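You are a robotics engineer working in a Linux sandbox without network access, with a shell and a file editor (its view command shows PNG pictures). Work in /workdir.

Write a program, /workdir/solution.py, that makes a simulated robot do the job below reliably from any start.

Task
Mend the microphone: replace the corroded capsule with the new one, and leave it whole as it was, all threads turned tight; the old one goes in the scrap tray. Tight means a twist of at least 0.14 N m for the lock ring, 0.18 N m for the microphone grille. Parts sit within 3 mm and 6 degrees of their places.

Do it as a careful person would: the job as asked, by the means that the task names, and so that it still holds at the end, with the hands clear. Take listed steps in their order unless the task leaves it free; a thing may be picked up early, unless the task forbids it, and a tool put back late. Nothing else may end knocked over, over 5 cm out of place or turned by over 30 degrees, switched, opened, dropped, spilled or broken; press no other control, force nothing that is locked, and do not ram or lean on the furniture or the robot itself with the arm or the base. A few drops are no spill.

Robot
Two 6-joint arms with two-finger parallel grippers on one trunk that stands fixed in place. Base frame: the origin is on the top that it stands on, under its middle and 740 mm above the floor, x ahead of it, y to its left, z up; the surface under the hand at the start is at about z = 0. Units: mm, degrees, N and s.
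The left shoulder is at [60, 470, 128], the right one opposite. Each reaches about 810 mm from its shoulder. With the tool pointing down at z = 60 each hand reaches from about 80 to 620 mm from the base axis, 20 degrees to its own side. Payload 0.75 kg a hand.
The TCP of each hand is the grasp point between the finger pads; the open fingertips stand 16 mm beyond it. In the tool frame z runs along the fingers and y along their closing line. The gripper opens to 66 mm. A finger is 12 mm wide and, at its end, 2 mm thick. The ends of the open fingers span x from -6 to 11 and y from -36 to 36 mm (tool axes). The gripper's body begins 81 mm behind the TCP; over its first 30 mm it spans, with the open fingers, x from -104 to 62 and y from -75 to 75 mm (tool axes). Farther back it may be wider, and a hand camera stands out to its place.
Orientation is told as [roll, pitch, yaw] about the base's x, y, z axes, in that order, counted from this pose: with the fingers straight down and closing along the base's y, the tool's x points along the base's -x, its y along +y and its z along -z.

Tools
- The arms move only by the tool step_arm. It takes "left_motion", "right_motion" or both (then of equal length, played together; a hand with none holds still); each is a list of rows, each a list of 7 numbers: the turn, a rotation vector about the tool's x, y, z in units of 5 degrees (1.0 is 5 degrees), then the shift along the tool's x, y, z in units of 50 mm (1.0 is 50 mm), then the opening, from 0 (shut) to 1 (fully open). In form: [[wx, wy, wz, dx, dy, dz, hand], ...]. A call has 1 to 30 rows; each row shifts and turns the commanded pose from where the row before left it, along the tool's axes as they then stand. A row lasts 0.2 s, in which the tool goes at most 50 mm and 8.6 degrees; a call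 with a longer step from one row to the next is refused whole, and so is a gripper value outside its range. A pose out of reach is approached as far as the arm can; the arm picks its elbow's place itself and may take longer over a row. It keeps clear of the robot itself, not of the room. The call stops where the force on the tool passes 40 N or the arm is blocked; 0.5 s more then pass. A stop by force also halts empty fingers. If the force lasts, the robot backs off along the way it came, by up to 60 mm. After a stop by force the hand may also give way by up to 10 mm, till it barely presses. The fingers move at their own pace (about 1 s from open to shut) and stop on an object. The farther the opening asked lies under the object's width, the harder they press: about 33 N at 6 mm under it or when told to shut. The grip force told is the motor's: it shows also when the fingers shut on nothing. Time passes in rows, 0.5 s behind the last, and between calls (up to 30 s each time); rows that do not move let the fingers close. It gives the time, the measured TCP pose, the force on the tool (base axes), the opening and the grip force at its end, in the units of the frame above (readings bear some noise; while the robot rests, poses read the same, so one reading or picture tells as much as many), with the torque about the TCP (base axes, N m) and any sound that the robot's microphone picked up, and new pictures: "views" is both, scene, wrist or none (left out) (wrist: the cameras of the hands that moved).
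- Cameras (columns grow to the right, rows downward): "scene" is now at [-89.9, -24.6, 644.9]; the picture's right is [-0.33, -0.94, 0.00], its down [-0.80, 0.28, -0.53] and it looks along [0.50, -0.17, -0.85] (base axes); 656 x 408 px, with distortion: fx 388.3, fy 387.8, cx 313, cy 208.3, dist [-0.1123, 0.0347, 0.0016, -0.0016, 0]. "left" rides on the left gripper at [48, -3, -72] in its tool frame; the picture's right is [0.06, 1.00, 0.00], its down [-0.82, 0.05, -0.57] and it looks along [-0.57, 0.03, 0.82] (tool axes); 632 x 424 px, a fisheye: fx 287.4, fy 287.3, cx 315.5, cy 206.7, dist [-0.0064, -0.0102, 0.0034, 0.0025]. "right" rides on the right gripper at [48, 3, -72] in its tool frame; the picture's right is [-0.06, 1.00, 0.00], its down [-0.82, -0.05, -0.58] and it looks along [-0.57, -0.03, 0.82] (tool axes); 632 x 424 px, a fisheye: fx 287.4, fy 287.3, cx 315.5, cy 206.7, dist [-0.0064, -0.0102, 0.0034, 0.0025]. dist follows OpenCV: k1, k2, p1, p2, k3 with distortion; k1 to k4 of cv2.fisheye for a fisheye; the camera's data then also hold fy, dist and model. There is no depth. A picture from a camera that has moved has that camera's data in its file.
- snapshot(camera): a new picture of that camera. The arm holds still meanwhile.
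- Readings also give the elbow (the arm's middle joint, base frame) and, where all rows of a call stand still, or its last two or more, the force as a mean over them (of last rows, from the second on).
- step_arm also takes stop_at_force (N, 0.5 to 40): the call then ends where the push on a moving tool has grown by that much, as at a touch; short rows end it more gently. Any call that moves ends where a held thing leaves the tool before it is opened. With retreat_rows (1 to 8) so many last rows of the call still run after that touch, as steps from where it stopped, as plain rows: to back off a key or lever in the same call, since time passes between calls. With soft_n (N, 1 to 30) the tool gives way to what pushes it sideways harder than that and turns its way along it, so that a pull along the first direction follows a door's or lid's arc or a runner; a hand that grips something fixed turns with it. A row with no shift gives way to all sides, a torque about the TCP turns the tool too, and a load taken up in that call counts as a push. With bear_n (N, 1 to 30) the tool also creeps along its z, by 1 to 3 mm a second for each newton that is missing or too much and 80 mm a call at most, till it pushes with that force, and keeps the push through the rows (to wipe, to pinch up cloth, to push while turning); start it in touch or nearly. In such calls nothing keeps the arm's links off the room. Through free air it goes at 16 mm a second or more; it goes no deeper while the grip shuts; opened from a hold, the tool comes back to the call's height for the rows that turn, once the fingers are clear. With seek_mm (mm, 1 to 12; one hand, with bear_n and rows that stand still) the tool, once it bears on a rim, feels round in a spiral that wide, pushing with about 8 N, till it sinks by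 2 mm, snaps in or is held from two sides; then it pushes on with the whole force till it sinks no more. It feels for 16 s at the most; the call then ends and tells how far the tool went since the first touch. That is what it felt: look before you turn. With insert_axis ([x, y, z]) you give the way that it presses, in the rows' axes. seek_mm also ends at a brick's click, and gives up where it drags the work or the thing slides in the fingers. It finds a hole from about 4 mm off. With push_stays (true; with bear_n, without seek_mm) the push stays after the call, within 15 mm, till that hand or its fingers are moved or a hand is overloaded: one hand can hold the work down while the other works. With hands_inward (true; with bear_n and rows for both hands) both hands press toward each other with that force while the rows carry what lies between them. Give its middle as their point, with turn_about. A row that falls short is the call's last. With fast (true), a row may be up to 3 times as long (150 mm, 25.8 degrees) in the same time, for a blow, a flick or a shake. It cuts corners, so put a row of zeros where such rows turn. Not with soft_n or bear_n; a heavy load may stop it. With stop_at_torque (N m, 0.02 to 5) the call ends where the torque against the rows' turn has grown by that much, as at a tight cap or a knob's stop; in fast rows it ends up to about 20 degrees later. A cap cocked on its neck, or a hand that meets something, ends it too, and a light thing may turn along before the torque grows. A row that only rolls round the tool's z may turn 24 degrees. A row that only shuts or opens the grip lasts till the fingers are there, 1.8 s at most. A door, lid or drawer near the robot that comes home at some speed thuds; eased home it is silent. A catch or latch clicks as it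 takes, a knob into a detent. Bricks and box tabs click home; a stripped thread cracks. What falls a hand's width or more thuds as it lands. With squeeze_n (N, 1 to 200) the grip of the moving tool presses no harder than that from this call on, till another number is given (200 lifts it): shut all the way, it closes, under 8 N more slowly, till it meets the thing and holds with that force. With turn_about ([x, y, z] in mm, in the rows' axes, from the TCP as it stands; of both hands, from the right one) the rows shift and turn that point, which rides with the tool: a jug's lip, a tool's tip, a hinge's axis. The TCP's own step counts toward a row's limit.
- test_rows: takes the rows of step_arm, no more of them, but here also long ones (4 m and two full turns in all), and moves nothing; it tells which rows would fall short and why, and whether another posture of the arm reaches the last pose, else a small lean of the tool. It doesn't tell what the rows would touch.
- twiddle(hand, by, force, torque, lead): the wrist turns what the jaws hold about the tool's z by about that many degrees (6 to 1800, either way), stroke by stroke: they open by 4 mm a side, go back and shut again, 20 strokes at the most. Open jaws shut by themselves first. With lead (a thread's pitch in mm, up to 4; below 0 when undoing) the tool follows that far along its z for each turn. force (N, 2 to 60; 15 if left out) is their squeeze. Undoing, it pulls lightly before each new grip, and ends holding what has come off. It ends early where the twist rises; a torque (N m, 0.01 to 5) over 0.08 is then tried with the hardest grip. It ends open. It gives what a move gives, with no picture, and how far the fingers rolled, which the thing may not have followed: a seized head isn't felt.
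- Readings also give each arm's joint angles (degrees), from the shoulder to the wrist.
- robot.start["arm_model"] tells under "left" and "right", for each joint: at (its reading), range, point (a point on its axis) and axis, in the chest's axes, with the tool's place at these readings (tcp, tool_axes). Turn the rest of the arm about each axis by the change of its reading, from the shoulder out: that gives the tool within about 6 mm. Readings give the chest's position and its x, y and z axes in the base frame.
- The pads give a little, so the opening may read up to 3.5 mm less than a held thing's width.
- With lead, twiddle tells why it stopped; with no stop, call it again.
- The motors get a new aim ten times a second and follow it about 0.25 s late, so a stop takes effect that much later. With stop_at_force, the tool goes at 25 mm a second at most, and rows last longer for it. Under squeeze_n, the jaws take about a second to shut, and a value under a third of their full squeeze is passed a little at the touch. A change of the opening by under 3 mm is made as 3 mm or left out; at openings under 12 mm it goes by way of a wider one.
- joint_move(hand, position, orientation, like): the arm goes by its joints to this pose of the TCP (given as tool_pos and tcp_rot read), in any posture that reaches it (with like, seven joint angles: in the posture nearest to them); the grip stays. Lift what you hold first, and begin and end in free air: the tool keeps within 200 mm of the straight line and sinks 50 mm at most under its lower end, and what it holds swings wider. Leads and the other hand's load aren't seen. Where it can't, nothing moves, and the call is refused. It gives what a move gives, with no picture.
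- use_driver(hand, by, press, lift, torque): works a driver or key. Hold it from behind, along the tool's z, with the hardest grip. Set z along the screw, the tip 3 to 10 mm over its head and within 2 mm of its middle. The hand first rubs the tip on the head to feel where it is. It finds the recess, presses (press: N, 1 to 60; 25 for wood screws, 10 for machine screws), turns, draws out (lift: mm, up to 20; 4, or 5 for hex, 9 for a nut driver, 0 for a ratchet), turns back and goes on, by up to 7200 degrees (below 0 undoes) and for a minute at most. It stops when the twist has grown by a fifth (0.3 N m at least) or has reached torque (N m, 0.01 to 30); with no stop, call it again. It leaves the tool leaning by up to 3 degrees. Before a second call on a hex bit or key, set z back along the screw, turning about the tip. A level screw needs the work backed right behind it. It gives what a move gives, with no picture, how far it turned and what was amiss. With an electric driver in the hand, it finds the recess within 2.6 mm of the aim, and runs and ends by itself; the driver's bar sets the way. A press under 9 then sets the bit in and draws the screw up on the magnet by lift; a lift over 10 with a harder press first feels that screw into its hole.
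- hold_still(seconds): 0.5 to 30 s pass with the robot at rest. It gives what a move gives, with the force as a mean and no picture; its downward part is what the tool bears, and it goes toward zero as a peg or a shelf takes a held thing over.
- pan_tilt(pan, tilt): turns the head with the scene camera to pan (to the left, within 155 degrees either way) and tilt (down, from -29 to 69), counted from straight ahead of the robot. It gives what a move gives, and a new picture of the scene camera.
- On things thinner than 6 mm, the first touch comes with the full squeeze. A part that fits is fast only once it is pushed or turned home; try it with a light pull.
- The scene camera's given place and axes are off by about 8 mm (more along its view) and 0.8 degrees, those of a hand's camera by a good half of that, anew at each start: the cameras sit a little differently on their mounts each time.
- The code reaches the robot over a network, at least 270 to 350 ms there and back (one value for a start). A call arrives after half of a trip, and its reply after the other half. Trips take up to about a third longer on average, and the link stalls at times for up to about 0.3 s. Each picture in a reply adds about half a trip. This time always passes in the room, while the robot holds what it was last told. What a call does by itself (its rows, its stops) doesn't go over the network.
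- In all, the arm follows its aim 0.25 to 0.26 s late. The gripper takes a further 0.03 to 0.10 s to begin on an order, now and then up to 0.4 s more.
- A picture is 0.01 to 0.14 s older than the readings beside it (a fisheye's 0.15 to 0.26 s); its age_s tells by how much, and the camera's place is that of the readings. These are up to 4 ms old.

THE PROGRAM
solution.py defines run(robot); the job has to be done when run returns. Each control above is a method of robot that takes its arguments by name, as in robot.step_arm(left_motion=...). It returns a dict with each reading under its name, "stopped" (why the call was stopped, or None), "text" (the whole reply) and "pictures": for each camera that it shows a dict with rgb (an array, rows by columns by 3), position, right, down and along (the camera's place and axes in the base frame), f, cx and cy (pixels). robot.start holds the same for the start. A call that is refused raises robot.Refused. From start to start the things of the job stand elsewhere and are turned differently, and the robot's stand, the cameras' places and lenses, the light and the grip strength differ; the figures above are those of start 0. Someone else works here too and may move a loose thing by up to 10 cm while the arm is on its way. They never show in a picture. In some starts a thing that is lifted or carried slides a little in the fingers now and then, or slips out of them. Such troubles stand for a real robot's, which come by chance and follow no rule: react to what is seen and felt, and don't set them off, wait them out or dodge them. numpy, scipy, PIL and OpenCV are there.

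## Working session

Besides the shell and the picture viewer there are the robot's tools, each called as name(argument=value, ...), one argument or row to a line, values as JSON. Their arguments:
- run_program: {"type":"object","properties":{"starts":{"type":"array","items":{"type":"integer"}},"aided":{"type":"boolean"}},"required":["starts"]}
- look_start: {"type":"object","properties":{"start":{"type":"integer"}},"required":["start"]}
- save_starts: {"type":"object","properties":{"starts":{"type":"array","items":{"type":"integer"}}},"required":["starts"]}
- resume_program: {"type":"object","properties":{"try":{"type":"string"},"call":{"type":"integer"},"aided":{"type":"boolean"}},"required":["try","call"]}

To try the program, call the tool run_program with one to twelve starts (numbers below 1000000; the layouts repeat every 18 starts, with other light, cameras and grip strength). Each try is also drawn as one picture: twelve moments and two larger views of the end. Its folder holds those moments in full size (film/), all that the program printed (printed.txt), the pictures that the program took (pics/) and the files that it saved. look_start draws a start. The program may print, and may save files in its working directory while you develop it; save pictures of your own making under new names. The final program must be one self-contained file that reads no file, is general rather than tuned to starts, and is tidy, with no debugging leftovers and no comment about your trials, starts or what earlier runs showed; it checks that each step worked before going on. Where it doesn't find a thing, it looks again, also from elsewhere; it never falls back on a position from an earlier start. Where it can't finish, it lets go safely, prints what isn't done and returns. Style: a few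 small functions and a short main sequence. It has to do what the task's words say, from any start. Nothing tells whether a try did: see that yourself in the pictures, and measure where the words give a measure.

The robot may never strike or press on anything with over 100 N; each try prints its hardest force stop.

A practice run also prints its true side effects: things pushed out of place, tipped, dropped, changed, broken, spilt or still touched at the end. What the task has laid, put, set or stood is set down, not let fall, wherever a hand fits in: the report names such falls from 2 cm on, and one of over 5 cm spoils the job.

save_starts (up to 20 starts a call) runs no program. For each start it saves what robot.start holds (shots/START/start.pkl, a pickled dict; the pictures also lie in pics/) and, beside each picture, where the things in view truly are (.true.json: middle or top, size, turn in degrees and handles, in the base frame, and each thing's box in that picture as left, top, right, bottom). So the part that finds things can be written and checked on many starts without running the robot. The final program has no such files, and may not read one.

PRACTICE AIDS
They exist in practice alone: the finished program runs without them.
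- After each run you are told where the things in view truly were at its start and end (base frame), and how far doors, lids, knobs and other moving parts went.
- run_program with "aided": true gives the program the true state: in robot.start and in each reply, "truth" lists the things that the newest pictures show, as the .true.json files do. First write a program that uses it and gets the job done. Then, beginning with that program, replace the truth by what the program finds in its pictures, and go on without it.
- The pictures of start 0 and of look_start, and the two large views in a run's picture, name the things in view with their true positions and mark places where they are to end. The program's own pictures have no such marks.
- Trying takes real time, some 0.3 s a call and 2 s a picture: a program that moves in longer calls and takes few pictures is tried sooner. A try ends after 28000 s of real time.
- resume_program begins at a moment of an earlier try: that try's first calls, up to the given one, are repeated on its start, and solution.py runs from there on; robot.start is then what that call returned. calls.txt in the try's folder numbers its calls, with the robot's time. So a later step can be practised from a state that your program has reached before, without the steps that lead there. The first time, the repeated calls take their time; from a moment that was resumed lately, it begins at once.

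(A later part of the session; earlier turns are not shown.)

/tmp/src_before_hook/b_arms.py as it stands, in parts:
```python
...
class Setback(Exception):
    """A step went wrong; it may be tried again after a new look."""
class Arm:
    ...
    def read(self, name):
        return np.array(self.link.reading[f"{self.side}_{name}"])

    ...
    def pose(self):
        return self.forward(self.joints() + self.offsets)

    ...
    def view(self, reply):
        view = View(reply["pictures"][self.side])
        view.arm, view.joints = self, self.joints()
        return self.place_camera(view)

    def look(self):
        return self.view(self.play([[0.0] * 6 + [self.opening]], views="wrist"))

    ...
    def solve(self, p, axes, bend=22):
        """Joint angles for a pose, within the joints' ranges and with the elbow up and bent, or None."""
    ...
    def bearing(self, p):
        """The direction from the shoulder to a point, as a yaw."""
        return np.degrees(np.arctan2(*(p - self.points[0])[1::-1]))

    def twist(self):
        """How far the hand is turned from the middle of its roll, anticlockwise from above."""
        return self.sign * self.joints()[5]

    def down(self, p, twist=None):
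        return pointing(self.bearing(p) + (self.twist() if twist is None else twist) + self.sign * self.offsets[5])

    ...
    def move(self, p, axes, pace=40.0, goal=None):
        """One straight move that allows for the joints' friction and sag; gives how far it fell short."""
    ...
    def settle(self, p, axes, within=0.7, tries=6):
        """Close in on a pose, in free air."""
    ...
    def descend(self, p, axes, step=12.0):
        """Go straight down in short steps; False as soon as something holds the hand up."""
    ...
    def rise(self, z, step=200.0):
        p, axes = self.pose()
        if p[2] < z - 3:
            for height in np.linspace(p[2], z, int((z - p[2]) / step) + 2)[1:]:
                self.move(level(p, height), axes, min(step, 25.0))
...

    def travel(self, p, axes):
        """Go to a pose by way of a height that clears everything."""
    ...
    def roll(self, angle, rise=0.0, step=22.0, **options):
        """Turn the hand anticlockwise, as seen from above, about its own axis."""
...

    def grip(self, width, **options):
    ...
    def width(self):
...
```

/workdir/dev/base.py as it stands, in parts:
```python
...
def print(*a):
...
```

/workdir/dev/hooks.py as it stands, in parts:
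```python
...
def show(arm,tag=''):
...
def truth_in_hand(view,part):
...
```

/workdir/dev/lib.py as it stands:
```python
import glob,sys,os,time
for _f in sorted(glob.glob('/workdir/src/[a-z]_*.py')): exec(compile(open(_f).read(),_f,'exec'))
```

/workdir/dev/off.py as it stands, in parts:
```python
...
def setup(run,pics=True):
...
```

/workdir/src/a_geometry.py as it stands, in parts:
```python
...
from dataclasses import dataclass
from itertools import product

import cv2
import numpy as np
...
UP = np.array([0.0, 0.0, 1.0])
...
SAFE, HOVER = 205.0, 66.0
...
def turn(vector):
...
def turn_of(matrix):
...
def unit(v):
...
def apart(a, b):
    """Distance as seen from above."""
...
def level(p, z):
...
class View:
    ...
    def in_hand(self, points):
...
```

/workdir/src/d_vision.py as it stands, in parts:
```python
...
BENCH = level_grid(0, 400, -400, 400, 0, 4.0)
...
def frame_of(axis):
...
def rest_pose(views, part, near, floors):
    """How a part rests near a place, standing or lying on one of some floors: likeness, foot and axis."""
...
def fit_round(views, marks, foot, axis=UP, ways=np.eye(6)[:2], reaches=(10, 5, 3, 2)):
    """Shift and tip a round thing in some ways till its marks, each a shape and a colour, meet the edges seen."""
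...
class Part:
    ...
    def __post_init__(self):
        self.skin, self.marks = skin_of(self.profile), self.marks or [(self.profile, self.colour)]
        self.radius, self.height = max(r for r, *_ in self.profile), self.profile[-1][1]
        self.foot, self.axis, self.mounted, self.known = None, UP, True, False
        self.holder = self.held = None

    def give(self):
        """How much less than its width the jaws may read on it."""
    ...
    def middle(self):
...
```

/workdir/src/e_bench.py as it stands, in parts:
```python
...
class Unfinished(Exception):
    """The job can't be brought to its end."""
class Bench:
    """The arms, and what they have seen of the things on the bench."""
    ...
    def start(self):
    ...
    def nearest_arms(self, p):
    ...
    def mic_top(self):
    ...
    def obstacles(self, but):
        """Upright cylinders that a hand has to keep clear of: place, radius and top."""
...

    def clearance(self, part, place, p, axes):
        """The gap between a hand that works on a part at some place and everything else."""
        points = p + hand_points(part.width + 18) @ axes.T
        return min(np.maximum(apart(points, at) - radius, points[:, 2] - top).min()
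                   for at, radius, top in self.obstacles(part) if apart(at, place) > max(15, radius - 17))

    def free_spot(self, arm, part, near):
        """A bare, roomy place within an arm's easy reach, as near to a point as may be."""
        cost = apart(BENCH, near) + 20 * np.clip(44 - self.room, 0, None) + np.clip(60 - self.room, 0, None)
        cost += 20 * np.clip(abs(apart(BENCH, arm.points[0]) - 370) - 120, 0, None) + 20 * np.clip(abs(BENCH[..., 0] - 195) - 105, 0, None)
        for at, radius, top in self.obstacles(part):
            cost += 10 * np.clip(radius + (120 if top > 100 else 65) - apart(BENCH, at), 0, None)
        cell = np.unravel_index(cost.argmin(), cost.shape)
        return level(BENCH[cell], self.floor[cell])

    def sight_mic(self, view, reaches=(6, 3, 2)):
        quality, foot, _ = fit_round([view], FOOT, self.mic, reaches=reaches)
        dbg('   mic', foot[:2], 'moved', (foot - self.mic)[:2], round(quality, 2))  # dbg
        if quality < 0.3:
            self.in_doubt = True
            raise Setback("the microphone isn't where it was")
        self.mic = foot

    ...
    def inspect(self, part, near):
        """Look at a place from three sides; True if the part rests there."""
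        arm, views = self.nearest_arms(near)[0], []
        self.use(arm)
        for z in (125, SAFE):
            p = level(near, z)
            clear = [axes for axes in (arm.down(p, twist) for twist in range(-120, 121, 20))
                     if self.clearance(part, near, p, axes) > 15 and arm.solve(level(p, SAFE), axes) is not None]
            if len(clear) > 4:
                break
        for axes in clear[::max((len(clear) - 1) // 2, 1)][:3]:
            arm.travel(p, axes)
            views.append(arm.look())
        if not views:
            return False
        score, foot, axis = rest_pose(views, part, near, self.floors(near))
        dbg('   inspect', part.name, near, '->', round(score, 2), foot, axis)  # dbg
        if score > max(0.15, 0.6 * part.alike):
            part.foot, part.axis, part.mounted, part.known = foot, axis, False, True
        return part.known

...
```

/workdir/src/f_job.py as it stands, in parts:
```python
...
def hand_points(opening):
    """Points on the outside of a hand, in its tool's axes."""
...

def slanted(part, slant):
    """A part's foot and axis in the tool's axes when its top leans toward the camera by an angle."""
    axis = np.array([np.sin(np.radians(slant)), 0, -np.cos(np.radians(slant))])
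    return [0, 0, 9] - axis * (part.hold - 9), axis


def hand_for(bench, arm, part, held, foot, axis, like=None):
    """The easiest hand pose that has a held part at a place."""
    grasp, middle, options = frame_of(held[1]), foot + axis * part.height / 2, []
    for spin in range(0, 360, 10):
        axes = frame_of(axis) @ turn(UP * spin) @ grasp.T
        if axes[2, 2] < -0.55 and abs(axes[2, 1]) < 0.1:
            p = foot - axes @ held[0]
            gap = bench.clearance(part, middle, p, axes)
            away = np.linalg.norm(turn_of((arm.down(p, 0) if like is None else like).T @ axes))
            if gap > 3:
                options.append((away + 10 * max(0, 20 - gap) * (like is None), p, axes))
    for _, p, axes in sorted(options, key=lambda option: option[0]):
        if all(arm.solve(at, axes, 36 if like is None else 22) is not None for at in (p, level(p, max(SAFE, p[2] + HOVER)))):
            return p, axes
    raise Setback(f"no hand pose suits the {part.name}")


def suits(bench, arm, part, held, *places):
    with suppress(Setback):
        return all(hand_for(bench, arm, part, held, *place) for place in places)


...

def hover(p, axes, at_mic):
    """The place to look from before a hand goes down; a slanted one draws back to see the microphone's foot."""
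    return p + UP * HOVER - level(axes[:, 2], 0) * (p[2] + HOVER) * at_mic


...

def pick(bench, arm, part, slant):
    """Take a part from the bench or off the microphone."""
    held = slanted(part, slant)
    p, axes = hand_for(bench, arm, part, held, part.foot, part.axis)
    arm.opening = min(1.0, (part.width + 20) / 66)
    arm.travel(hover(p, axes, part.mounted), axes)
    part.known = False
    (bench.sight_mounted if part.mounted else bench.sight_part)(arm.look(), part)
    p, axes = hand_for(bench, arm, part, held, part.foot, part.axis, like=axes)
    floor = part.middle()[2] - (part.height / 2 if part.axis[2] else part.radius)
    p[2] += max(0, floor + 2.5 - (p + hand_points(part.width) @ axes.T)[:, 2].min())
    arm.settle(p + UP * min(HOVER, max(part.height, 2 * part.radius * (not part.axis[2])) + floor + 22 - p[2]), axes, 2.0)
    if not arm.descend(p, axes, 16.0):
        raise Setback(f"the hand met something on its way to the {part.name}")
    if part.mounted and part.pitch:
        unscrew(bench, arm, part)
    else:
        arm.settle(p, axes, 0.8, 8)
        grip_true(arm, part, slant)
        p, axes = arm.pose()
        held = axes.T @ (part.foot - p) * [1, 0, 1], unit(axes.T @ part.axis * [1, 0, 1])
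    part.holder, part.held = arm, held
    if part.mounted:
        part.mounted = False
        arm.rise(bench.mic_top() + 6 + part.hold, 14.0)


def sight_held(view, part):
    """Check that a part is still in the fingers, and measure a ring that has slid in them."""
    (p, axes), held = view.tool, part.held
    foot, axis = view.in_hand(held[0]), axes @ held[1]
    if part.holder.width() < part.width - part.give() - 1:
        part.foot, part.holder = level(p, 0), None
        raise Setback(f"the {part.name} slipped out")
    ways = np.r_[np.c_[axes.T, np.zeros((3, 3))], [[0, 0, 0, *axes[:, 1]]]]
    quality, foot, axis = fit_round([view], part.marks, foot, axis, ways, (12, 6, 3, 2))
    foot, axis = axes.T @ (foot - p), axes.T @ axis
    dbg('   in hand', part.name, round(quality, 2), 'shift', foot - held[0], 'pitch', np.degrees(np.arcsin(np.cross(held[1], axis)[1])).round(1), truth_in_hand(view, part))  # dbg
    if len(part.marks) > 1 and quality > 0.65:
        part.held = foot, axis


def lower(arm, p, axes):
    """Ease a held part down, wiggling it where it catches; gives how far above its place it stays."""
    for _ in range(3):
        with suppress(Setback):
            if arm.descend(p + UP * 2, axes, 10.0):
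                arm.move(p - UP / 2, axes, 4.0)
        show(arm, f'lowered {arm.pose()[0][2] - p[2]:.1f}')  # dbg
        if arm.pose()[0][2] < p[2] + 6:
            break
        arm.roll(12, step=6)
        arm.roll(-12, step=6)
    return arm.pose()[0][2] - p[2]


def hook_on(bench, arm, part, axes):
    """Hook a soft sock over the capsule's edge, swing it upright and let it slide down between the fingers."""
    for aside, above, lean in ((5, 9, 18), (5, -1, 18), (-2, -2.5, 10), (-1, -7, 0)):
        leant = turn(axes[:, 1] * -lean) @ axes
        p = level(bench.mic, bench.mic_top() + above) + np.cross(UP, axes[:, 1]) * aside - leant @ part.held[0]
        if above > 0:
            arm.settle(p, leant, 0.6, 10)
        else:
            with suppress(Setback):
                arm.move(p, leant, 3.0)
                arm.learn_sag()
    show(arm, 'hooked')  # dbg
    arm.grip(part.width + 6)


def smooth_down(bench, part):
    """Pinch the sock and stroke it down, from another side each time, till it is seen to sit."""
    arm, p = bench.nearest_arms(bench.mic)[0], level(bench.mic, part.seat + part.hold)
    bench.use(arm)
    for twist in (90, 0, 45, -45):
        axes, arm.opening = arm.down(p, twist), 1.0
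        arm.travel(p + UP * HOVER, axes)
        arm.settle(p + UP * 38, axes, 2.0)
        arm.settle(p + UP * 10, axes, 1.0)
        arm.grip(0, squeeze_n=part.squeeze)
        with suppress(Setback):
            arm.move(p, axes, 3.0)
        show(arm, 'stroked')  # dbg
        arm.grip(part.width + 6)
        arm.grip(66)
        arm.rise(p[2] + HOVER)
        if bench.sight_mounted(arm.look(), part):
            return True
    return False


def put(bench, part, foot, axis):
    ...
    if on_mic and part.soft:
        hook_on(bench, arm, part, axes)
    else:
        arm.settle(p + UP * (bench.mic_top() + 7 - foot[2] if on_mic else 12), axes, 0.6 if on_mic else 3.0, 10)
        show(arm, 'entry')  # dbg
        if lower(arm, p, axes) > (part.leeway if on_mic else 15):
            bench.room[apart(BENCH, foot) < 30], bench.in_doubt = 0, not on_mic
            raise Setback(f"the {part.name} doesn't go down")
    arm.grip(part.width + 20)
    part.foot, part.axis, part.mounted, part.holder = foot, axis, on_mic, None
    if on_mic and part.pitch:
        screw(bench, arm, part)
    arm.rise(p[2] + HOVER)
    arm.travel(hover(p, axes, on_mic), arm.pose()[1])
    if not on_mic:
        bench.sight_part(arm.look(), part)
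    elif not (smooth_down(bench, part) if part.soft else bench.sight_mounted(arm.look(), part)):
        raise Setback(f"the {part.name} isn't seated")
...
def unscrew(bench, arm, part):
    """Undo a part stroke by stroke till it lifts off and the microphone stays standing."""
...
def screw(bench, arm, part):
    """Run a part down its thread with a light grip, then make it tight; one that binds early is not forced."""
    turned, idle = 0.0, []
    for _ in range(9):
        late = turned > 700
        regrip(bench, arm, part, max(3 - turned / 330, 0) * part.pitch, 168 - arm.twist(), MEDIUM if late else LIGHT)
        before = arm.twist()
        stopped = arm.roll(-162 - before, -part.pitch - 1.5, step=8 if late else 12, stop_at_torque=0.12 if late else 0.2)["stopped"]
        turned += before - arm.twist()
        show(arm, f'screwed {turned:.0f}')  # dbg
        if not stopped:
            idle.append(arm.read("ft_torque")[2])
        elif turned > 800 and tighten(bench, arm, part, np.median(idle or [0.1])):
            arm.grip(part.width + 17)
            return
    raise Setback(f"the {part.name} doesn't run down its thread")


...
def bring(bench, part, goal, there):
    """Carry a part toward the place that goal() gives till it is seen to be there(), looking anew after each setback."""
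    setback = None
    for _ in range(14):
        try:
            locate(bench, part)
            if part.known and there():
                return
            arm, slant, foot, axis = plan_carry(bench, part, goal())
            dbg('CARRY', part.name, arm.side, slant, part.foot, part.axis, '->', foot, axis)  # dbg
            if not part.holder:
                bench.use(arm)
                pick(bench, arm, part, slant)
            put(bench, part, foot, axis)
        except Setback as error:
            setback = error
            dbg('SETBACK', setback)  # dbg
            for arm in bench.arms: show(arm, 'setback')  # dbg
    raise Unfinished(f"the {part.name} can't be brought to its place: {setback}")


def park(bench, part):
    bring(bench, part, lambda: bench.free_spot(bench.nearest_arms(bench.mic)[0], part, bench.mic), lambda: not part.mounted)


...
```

```bash
cd /workdir; cat > /tmp/ed.py <<'EOF'
def sub(f,a,b,n=1):
    s=open(f).read(); assert s.count(a)>=1,(f,a); assert n==0 or s.count(a)==n,(f,a,s.count(a)); open(f,'w').write(s.replace(a,b))
def between(f,a,b,new):
    s=open(f).read(); i=s.index(a); j=s.index(b,i+1); open(f,'w').write(s[:i]+new+s[j:])
G,A,C,V,B,J=['/workdir/src/'+x for x in ('a_geometry.py','b_arms.py','c_calibration.py','d_vision.py','e_bench.py','f_job.py')]
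EOF
python - <<'EOF'
exec(open('/tmp/ed.py').read())
between(J,'def suits','def hover','''def suits(bench, arm, part, held, foot, axis):
    with suppress(Setback):
        return hand_for(bench, arm, part, held, foot, axis)


def rests(bench, arm, part, near, tilt):
    """Ways to set a part down at a free spot: upright, or else so that it can be righted from there."""
    for spot in bench.free_spots(arm, part, near):
        if tilt == 0:
            yield spot, UP
        elif tilt == 180 and suits(bench, arm, part, slanted(part, 135), spot + UP * part.height, -UP):
            yield spot + UP * part.height, -UP
        for heading in (0, 30, -30, 60, -60, 90, -90) * (tilt == 90):
            axis = turn(UP * (arm.bearing(spot) + heading)) @ [-1.0, 0, 0]
            foot = spot + UP * part.radius - axis * part.height / 2
            if suits(bench, arm, part, slanted(part, 45), foot, axis):
                yield foot, axis


def carries(bench, part, goal):
    """Carries that bring a part toward standing at a goal, best first: arm, slant and the places it may go to."""
    arms = [part.holder] if part.holder else bench.nearest_arms(part.foot)
    tilt = 90 - 90 * round(part.axis[2])
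    if not tilt and not part.holder:
        yield from ((arm, slant, [(goal, UP)]) for slant in (0, -15, -30, -45) for arm in arms)
    for after, arm in product(sorted({max(tilt - 90, 0), tilt}), arms):
        for extra, sign in product((0, -15, -30, -45, 30, 45) if after == tilt else (0,), (1, -1) if tilt == 90 else (1,)):
            yield arm, sign * ((tilt + after) / 2 + extra), rests(bench, arm, part, part.foot if tilt else goal, after)


def plan_carry(bench, part, goal):
    for arm, slant, places in carries(bench, part, goal):
        held = part.held if part.holder else slanted(part, slant)
        if part.holder or suits(bench, arm, part, held, part.foot, part.axis):
            for foot, axis in places:
                if suits(bench, arm, part, held, foot, axis):
                    return arm, slant, foot, axis
    raise Unfinished(f"no hand can get at the {part.name}")


''')
sub(J,'''    for spin in range(0, 360, 10):
        axes = frame_of(axis) @ turn(UP * spin) @ grasp.T
        if axes[2, 2] < -0.55 and''','''    steep = 0.97 if part.pitch and apart(foot, bench.mic) < 20 else 0.55
    for spin in range(0, 360, 10):
        axes = frame_of(axis) @ turn(UP * spin) @ grasp.T
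        if axes[2, 2] < -steep and''')
sub(J,'''    arm.settle(p + UP * min(HOVER, max(part.height, 2 * part.radius * (not part.axis[2])) + floor + 22 - p[2]), axes, 2.0)''','''    arm.settle(level(p, 2 * part.middle()[2] - floor + 22), axes, 2.0)''')
sub(J,'''    arm.rise(p[2] + HOVER)
    arm.travel(hover(p, axes, on_mic), arm.pose()[1])
''','''    arm.rise(p[2] + HOVER)
    if on_mic and axes[2, 2] > -0.97:
        arm.move(hover(p, axes, on_mic), axes, 25.0)
''')
sub(J,'''    turned, idle = 0.0, []
''','''    turned, idle = 0.0, []
    arm.settle(level(part.foot, part.foot[2] + part.hold), arm.down(bench.mic), 2.5)
''')
sub(J,"lambda: bench.free_spot(bench.nearest_arms(bench.mic)[0], part, bench.mic)","lambda: next(bench.free_spots(bench.nearest_arms(bench.mic)[0], part, bench.mic))")
between(B,'    def free_spot','    def sight_mic','''    def free_spots(self, arm, part, near):
        """Bare, roomy places within an arm's easy reach, those near to a point first."""
        cost = apart(BENCH, near) + 20 * np.clip(44 - self.room, 0, None) + np.clip(60 - self.room, 0, None)
        cost += 20 * np.clip(abs(apart(BENCH, arm.points[0]) - 370) - 120, 0, None) + 20 * np.clip(abs(BENCH[..., 0] - 195) - 105, 0, None)
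        for at, radius, top in self.obstacles(part):
            cost += 10 * np.clip(radius + (120 if top > 100 else 65) - apart(BENCH, at), 0, None)
        worst = cost.min() + 400
        while cost.min() < worst:
            cell = np.unravel_index(cost.argmin(), cost.shape)
            cost[apart(BENCH, BENCH[cell]) < 45] = np.inf
            yield level(BENCH[cell], self.floor[cell])

''')
EOF
cd dev; cat > fake.py <<'EOF'
# planning check without a robot: random rest poses
from off import *
import lib
lib.dbg=lambda *a:None
rng=np.random.default_rng(0); tot={}
for run in sys.argv[2:]:
    log,arms,views=setup(run,())
    class Rb: start=fat(log[0][2])
    b=Bench(Rb); b.arms=arms
    b.survey=lambda poses:views[:18]; lib.calibrate=lambda *a:0
    b.start(); grille,foam,ring,old,new=b.parts
    s,new.foot,new.axis=rest_pose(sorted(views[:18],key=lambda v:np.linalg.norm(v.place-new.foot))[:6],new,new.foot,[0,8.5,11])
    def go(part,goal):
        out=[]
        for _ in range(5):
            if part.mounted: part.foot=level(b.mic,part.seat)
            g=goal(); arm,sl,f,a=plan_carry(b,part,g); out.append(f'{arm.side[0]}{sl:.0f}'); part.foot,part.axis,part.mounted=f,a,apart(f,b.mic)<20
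            if f is g: return out
        raise Unfinished('loop '+' '.join(out))
    o=[go(p,lambda:next(b.free_spots(b.nearest_arms(b.mic)[0],p,b.mic))) for p in (grille,foam,ring)]+[go(old,lambda:level(b.tray,4)),go(new,lambda:level(b.mic,109))]
    print(run,b.mic[:2],b.tray[:2],o,[p.foot[:2] for p in (grille,foam,ring)])
    for p in (foam,grille,ring,new):
        keep=p.foot,p.axis,p.mounted
        for _ in range(int(sys.argv[1])):
            while True:
                c=np.array([rng.uniform(70,340),rng.uniform(-300,300),0])
                if all(apart(c,at)>r+p.radius for at,r,_ in b.obstacles(p)): break
            k=rng.integers(4); a=rng.uniform(0,6.28); ax=[UP,-UP][k] if k<2 else np.array([np.cos(a),np.sin(a),0])
            p.mounted=False; p.axis=ax; p.foot=level(c,p.height/2 if ax[2] else p.radius)-ax*p.height/2; t=time.time()
            try: r=len(go(p,lambda:level(b.mic,p.seat)))
            except Unfinished as e: r='fail'; print('   ',p.name,c[:2].round(),ax,str(e)[:40],'gap',min((round(apart(c,at)-r_-p.radius),r_,round(top)) for at,r_,top in b.obstacles(p)),round(time.time()-t,1))
            tot[r]=tot.get(r,0)+1
        p.foot,p.axis,p.mounted=keep
print(tot)
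EOF
python fake.py 10 026_start0 026_start6 026_start11 026_start8 2>&1 | cut -c1-200
```

```text
026_start0 [272.  -4.] [ 224. -192.] [['r0'], ['r0'], ['r0'], ['r0'], ['l-15']] [array([148., -84.]), array([  96., -168.]), array([ 300., -300.])]
    foam sock [236. -70.] [ 1.   -0.02  0.  ] no hand can get at the foam sock gap (2, 55, 14) 0.1
    foam sock [154.  -8.] [ 0.77 -0.64  0.  ] no hand can get at the foam sock gap (24, 34.0, 73) 0.1
    foam sock [230. -97.] [-0.78  0.63  0.  ] no hand can get at the foam sock gap (12, 65, 30) 0.1
    grille [324. -81.] [-0.69 -0.72  0.  ] no hand can get at the grille gap (12, 55, 14) 0.1
026_start6 [300. -16.] [ 188. -180.] [['r0'], ['r0'], ['r0'], ['r0'], ['l45', 'l-15']] [array([156., -48.]), array([ 300., -248.]), array([ 264., -324.])]
    foam sock [122.  16.] [-0.99 -0.15  0.  ] no hand can get at the foam sock gap (20, 34.0, 73) 0.1
    foam sock [226.  61.] [0.9  0.44 0.  ] no hand can get at the foam sock gap (34, 55, 14) 0.1
    foam sock [ 175. -262.] [0.85 0.52 0.  ] no hand can get at the foam sock gap (0, 65, 30) 0.1
    lock ring [260. 193.] [0. 0. 1.] loop l0 l0 l0 l0 l0 gap (138, 55, 14) 4.8
    lock ring [185. 288.] [ 0.99 -0.17  0.  ] loop l45 l0 l0 l0 l0 gap (251, 55, 14) 4.2
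    lock ring [206. 152.] [-0.99  0.15  0.  ] loop l45 l0 l0 l0 l0 gap (119, 55, 14) 3.7
    lock ring [303. 121.] [-0.27  0.96  0.  ] loop l45 l0 l0 l0 l0 gap (63, 55, 14) 3.8
    lock ring [ 95. -65.] [-0.99  0.15  0.  ] no hand can get at the lock ring gap (10, 34.0, 73) 0.1
    lock ring [322. 110.] [0. 0. 1.] loop l0 l0 l0 l0 l0 gap (54, 55, 14) 4.4
    lock ring [214. 188.] [ 1.   -0.02  0.  ] loop l45 l0 l0 l0 l0 gap (147, 55, 14) 4.0
    new capsule [ 258. -103.] [0.45 0.89 0.  ] no hand can get at the new capsule gap (26, 65, 30) 0.1
    new capsule [252. -82.] [ 0.94 -0.35  0.  ] no hand can get at the new capsule gap (14, 55, 14) 0.1
026_start11 [212.   8.] [ 248. -184.] [['l0'], ['l0'], ['l0'], ['r0'], ['l0']] [array([108., 120.]), array([280., 160.]), array([ 96., 220.])]
    grille [297.  -8.] [-0.99  0.15  0.  ] no hand can get at the grille gap (5, 55, 14) 0.1
    lock ring [253. -79.] [-0.89 -0.46  0.  ] no hand can get at the lock ring gap (21, 65, 30) 0.1
    lock ring [90. 31.] [0. 0. 1.] no hand can get at the lock ring gap (36, 40, 900) 0.4
    new capsule [230. -96.] [-0.96 -0.28  0.  ] no hand can get at the new capsule gap (12, 65, 30) 0.1
    new capsule [ 324. -143.] [-0.99  0.11  0.  ] no hand can get at the new capsule gap (9, 65, 30) 0.1
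026_start8 [292.  -8.] [ 268. -184.] [['r0'], ['r-15'], ['r0'], ['r-15'], ['l-15']] [array([156., -64.]), array([ 136., -164.]), array([ 300., -312.])]
    grille [227. 142.] [ 0.28 -0.96  0.  ] loop l90 l45 l0 l0 l0 gap (82, 55, 14) 2.7
    grille [ 72. 133.] [-0.45 -0.89  0.  ] loop l90 l45 l0 l0 l0 gap (85, 40, 900) 2.2
    grille [247. 112.] [0. 0. 1.] loop l0 l0 l0 l0 l0 gap (47, 55, 14) 3.4
    grille [249. 150.] [0.52 0.86 0.  ] loop l45 l0 l0 l0 l0 gap (82, 55, 14) 2.8
    lock ring [144. 263.] [0.99 0.16 0.  ] loop l45 l0 l0 l0 l0 gap (235, 55, 14) 3.5
    lock ring [137. 184.] [ 0.71 -0.7   0.  ] loop l45 l0 l0 l0 l0 gap (170, 40, 900) 3.4
    lock ring [232. 174.] [-0. -0. -1.] loop l135 l45 l0 l0 l0 gap (117, 55, 14) 2.8
    lock ring [203. -17.] [0.46 0.89 0.  ] no hand can get at the lock ring gap (14, 34.0, 73) 0.1
    lock ring [300. 233.] [0.89 0.46 0.  ] loop l45 l0 l0 l0 l0 gap (168, 55, 14) 3.7
    lock ring [ 89. 169.] [-0. -0. -1.] loop l135 l45 l0 l0 l0 gap (132, 40, 900) 2.6
{1: 28, 2: 37, 3: 58, 'fail': 31, 4: 6}
```

```bash
cd /workdir; python - <<'EOF'
exec(open('/tmp/ed.py').read())
between(J,'def rests','def carries','''def rests(bench, arm, part, spots, tilt):
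    """Ways to set a part down at some spots: upright, or else so that it can be righted from there."""
    for spot in spots:
        if tilt == 0:
            yield spot, UP
        elif tilt == 180 and suits(bench, arm, part, slanted(part, 135), spot + UP * part.height, -UP):
            yield spot + UP * part.height, -UP
        for heading in (0, 30, -30, 60, -60, 90, -90) * (tilt == 90):
            axis = turn(UP * (arm.bearing(spot) + heading)) @ [-1.0, 0, 0]
            foot = spot + UP * part.radius - axis * part.height / 2
            if suits(bench, arm, part, slanted(part, 45), foot, axis):
                yield foot, axis


''')
between(J,'    for after, arm in product(sorted','def plan_carry','''    for after, arm in product(sorted({max(tilt - 90, 0), tilt}), arms):
        for taker in [arm] if tilt else bench.nearest_arms(goal):
            spots = list(bench.free_spots(taker, part, part.foot))
            for extra, sign in product((0, -15, -30, -45, 30, 45) if after == tilt else (0,), (1, -1) if tilt == 90 else (1,)):
                yield arm, sign * ((tilt + after) / 2 + extra), rests(bench, arm, part, spots, after)


''')
EOF
cd dev; python fake.py 10 026_start0 026_start6 026_start11 026_start8 2>&1 | grep -v "no hand" | cut -c1-200
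```

```text
026_start0 [272.  -4.] [ 224. -192.] [['r0'], ['r0'], ['r0'], ['r0'], ['l-15']] [array([148., -84.]), array([  96., -168.]), array([ 300., -300.])]
026_start6 [300. -16.] [ 188. -180.] [['r0'], ['r0'], ['r0'], ['r0'], ['l45', 'l-15']] [array([156., -48.]), array([ 300., -248.]), array([ 264., -324.])]
026_start11 [212.   8.] [ 248. -184.] [['l0'], ['l0'], ['l0'], ['r0'], ['l0']] [array([108., 120.]), array([280., 160.]), array([ 96., 220.])]
026_start8 [292.  -8.] [ 268. -184.] [['r0'], ['r-15'], ['r0'], ['r-15'], ['l-15']] [array([156., -64.]), array([ 136., -164.]), array([ 300., -312.])]
{1: 28, 2: 40, 3: 66, 'fail': 16, 4: 10}
```

```bash
cd /workdir; python - <<'EOF'
exec(open('/tmp/ed.py').read())
between(J,'def slanted','def suits','''class Grasp(NamedTuple):
    """A held part's foot and axis in the tool's axes, and what the jaws read on it."""
    foot: np.ndarray
    axis: np.ndarray
    width: float


def slanted(part, slant):
    """The grasp round a part's side in which its top leans toward the camera by an angle."""
    axis = np.array([np.sin(np.radians(slant)), 0, -np.cos(np.radians(slant))])
    return Grasp([0, 0, 9] - axis * (part.hold - 9), axis, part.width)


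def grasps(part, before, after):
    """Grasps, best first, that serve to bring a part from one tilt to another."""
    for extra, sign in product((0, -15, -30, -45, 30, 45) if before == after else (0,), (1, -1) if before == 90 else (1,)):
        yield slanted(part, sign * ((before + after) / 2 + extra))
    if before == after == 90 and part.height < 50:
        yield from (Grasp(np.array([0, -sign * part.height / 2, 9]), np.array([0, sign, 0.0]), part.height - 2) for sign in (1, -1))


def hand_for(bench, arm, part, grasp, foot, axis, like=None):
    """The easiest hand pose that has a held part at a place."""
    middle, options = foot + axis * part.height / 2, []
    steep = 0.97 if part.pitch and apart(foot, bench.mic) < 20 else 0.55
    for spin in range(0, 360, 10):
        axes = frame_of(axis) @ turn(UP * spin) @ frame_of(grasp.axis).T
        if axes[2, 2] < -steep and abs(axes[2, 1]) < (part.radius - 8) / 35:
            p = foot - axes @ grasp.foot
            gap = bench.clearance(part, middle, p + hand_points(grasp.width + 18) @ axes.T)
            away = np.linalg.norm(turn_of((arm.down(p, 0) if like is None else like).T @ axes))
            if gap > 3:
                options.append((away + (10 * max(0, 20 - gap) + 100 * abs(axes[2, 1])) * (like is None), p, axes))
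    for _, p, axes in sorted(options, key=lambda option: option[0]):
        if all(arm.solve(at, axes, 36 if like is None else 22) is not None for at in (p, level(p, max(SAFE, p[2] + HOVER)))):
            return p, axes
    raise Setback(f"no hand pose suits the {part.name}")


''')
between(J,'def suits','def rests','''def suits(bench, arm, part, grasp, foot, axis):
    with suppress(Setback):
        return hand_for(bench, arm, part, grasp, foot, axis)


''')
between(J,'def carries','def sight_held','''def carries(bench, part, goal):
    """Carries that bring a part toward standing at a goal, best first: arm, grasp and the places it may go to."""
    arms = [part.holder] if part.holder else bench.nearest_arms(part.foot)
    tilt = 90 - 90 * round(part.axis[2])
    if not tilt and not part.holder:
        yield from ((arm, slanted(part, slant), [(goal, UP)]) for slant in (0, -15, -30, -45) for arm in arms)
    for after, arm in product(sorted({max(tilt - 90, 0), tilt}), arms):
        for taker in [arm] if tilt else bench.nearest_arms(goal):
            spots = list(bench.free_spots(taker, part, part.foot))
            for grasp in [part.grasp] if part.holder else grasps(part, tilt, after):
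                yield arm, grasp, rests(bench, arm, part, spots, after)


def plan_carry(bench, part, goal):
    for arm, grasp, places in carries(bench, part, goal):
        if part.holder or suits(bench, arm, part, grasp, part.foot, part.axis):
            for foot, axis in places:
                if suits(bench, arm, part, grasp, foot, axis):
                    return arm, grasp, foot, axis
    raise Unfinished(f"no hand can get at the {part.name}")


def hover(p, axes, at_mic):
    """The place to look from before a hand goes down; a slanted one draws back to see the microphone's foot."""
    return p + UP * HOVER - level(axes[:, 2], 0) * (p[2] + HOVER) * at_mic


def close_on(arm, part, squeeze):
    """Shut the fingers on a part; gives how much wider than its grasp they stay."""
    excess = arm.grip(0, squeeze_n=squeeze) - part.grasp.width
    show(arm, 'closed on ' + part.name)  # dbg
    if not -part.give() < excess < 5:
        raise Setback(f"the fingers missed the {part.name}")
    return excess


def grip_true(arm, part):
    """Grip a part across two of its flats and without squashing it, if a few tries allow."""
    flat = part.flat * (part.grasp.axis[2] < -0.99)
    for _ in range(3):
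        if -3 < close_on(arm, part, part.squeeze) < (1 if flat else 5):
            return
        arm.grip(part.grasp.width + 12)
        arm.roll(-np.copysign(flat / 4, arm.twist()))
    close_on(arm, part, part.squeeze)


def pick(bench, arm, part, grasp):
    """Take a part from the bench or off the microphone."""
    p, axes = hand_for(bench, arm, part, grasp, part.foot, part.axis)
    arm.opening, part.grasp, part.known = min(1.0, (grasp.width + 20) / 66), grasp, False
    arm.travel(hover(p, axes, part.mounted), axes)
    (bench.sight_mounted if part.mounted else bench.sight_part)(arm.look(), part)
    p, axes = hand_for(bench, arm, part, grasp, part.foot, part.axis, like=axes)
    half = part.height / 2 if part.axis[2] else part.radius
    p[2] += max(0, part.middle()[2] - half + 2.5 - (p + hand_points(grasp.width) @ axes.T)[:, 2].min())
    arm.settle(level(p, part.middle()[2] + half + 22), axes, 2.0)
    if not arm.descend(p, axes, 16.0):
        raise Setback(f"the hand met something on its way to the {part.name}")
    if part.mounted and part.pitch:
        unscrew(bench, arm, part)
    else:
        arm.settle(p, axes, 0.8, 8)
        grip_true(arm, part)
        p, axes = arm.pose()
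        foot = axes.T @ (part.foot - p)
        axis = axes.T @ part.axis
        foot[1], axis[1] = grasp.foot[1], grasp.axis[1]
        part.grasp = Grasp(foot, unit(axis), grasp.width)
    part.holder = arm
    if part.mounted:
        part.mounted = False
        arm.rise(bench.mic_top() + 6 + part.hold, 14.0)


''')
between(J,'def sight_held','def lower','''def sight_held(view, part):
    """Check that a part is still in the fingers, and measure a ring that has slid in them."""
    (p, axes), grasp = view.tool, part.grasp
    if part.holder.width() < grasp.width - part.give() - 1:
        part.foot, part.holder = level(p, 0), None
        raise Setback(f"the {part.name} slipped out")
    ways = np.r_[np.c_[axes.T, np.zeros((3, 3))], [[0, 0, 0, *axes[:, 1]]]]
    quality, foot, axis = fit_round([view], part.marks, view.in_hand(grasp.foot), axes @ grasp.axis, ways, (12, 6, 3, 2))
    foot, axis = axes.T @ (foot - p), axes.T @ axis
    dbg('   in hand', part.name, round(quality, 2), 'shift', foot - grasp.foot, 'pitch', np.degrees(np.arcsin(np.cross(grasp.axis, axis)[1])).round(1), truth_in_hand(view, part))  # dbg
    if len(part.marks) > 1 and quality > 0.65:
        part.grasp = Grasp(foot, axis, grasp.width)


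''')
sub(J,"part.held[0]","part.grasp.foot")
sub(J,"part.held","part.grasp",0)
sub(J,'''    arm.grip(part.width + 20)
    part.foot, part.axis, part.mounted, part.holder''','''    arm.grip(part.grasp.width + 20)
    part.foot, part.axis, part.mounted, part.holder''')
sub(J,"arm, slant, foot, axis = plan_carry","arm, grasp, foot, axis = plan_carry")
sub(J,"arm.side, slant, part.foot","arm.side, 'end' if abs(grasp.axis[1]) > 0.5 else round(np.degrees(np.arctan2(grasp.axis[0], -grasp.axis[2]))), part.foot")
sub(J,"pick(bench, arm, part, slant)","pick(bench, arm, part, grasp)")
sub(V,"self.holder = self.held = None","self.holder = self.grasp = None")
sub(G,"from itertools import product\n","from itertools import product\nfrom typing import NamedTuple\n")
between(B,'    def clearance','    def free_spots','''    def clearance(self, part, place, points):
        """The gap between the points of a hand that works on a part at some place and everything else."""
        return min(np.maximum(apart(points, at) - radius, points[:, 2] - top).min()
                   for at, radius, top in self.obstacles(part) if apart(at, place) > max(15, radius - 17))

''')
sub(B,"self.clearance(part, near, p, axes) > 15","self.clearance(part, near, p + hand_points(66) @ axes.T) > 15")
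sub('/workdir/dev/fake.py',"f'{arm.side[0]}{sl:.0f}'","f'{arm.side[0]}{np.degrees(np.arctan2(sl.axis[0],-sl.axis[2])):.0f}'")
EOF
grep -n "held" src/*.py | cut -c1-140; cd dev; python fake.py 10 026_start0 026_start6 026_start11 026_start8 2>&1 | cut -c1-200
```

```text
src/d_vision.py:166:    """A round part: how it looks, how it is held, where it belongs and where it is."""
src/f_job.py:13:    """A held part's foot and axis in the tool's axes, and what the jaws read on it."""
src/f_job.py:34:    """The easiest hand pose that has a held part at a place."""
src/f_job.py:145:def sight_held(view, part):
src/f_job.py:160:    """Ease a held part down, wiggling it where it catches; gives how far above its place it stays."""
src/f_job.py:210:    """Set a held part down, on the microphone or elsewhere, and see that it is there."""
src/f_job.py:215:    sight_held(view, part)
src/f_job.py:311:            sight_held(part.holder.look(), part)
src/f_job.py:359:    """Set down what is still held, and take the hands away."""
026_start0 [272.  -4.] [ 224. -192.] [['r0'], ['r0'], ['r0'], ['r0'], ['l-15']] [array([148., -84.]), array([  96., -168.]), array([ 300., -300.])]
    foam sock [236. -70.] [ 1.   -0.02  0.  ] no hand can get at the foam sock gap (2, 55, 14) 0.2
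026_start6 [300. -16.] [ 188. -180.] [['r0'], ['r0'], ['r0'], ['r0'], ['l45', 'l-15']] [array([156., -48.]), array([ 300., -248.]), array([ 264., -324.])]
    foam sock [ 175. -262.] [0.85 0.52 0.  ] no hand can get at the foam sock gap (0, 65, 30) 0.2
    lock ring [ 95. -65.] [-0.99  0.15  0.  ] no hand can get at the lock ring gap (10, 34.0, 73) 0.2
026_start11 [212.   8.] [ 248. -184.] [['l0'], ['l0'], ['l0'], ['r0'], ['l0']] [array([108., 120.]), array([280., 160.]), array([ 96., 220.])]
    lock ring [90. 31.] [0. 0. 1.] no hand can get at the lock ring gap (36, 40, 900) 0.6
    new capsule [ 324. -143.] [-0.99  0.11  0.  ] no hand can get at the new capsule gap (9, 65, 30) 0.2
026_start8 [292.  -8.] [ 268. -184.] [['r0'], ['r-15'], ['r0'], ['r-15'], ['l-15']] [array([156., -64.]), array([ 136., -164.]), array([ 300., -312.])]
    lock ring [203. -17.] [0.46 0.89 0.  ] no hand can get at the lock ring gap (14, 34.0, 73) 0.2
{1: 28, 2: 43, 3: 74, 'fail': 6, 4: 9}
```

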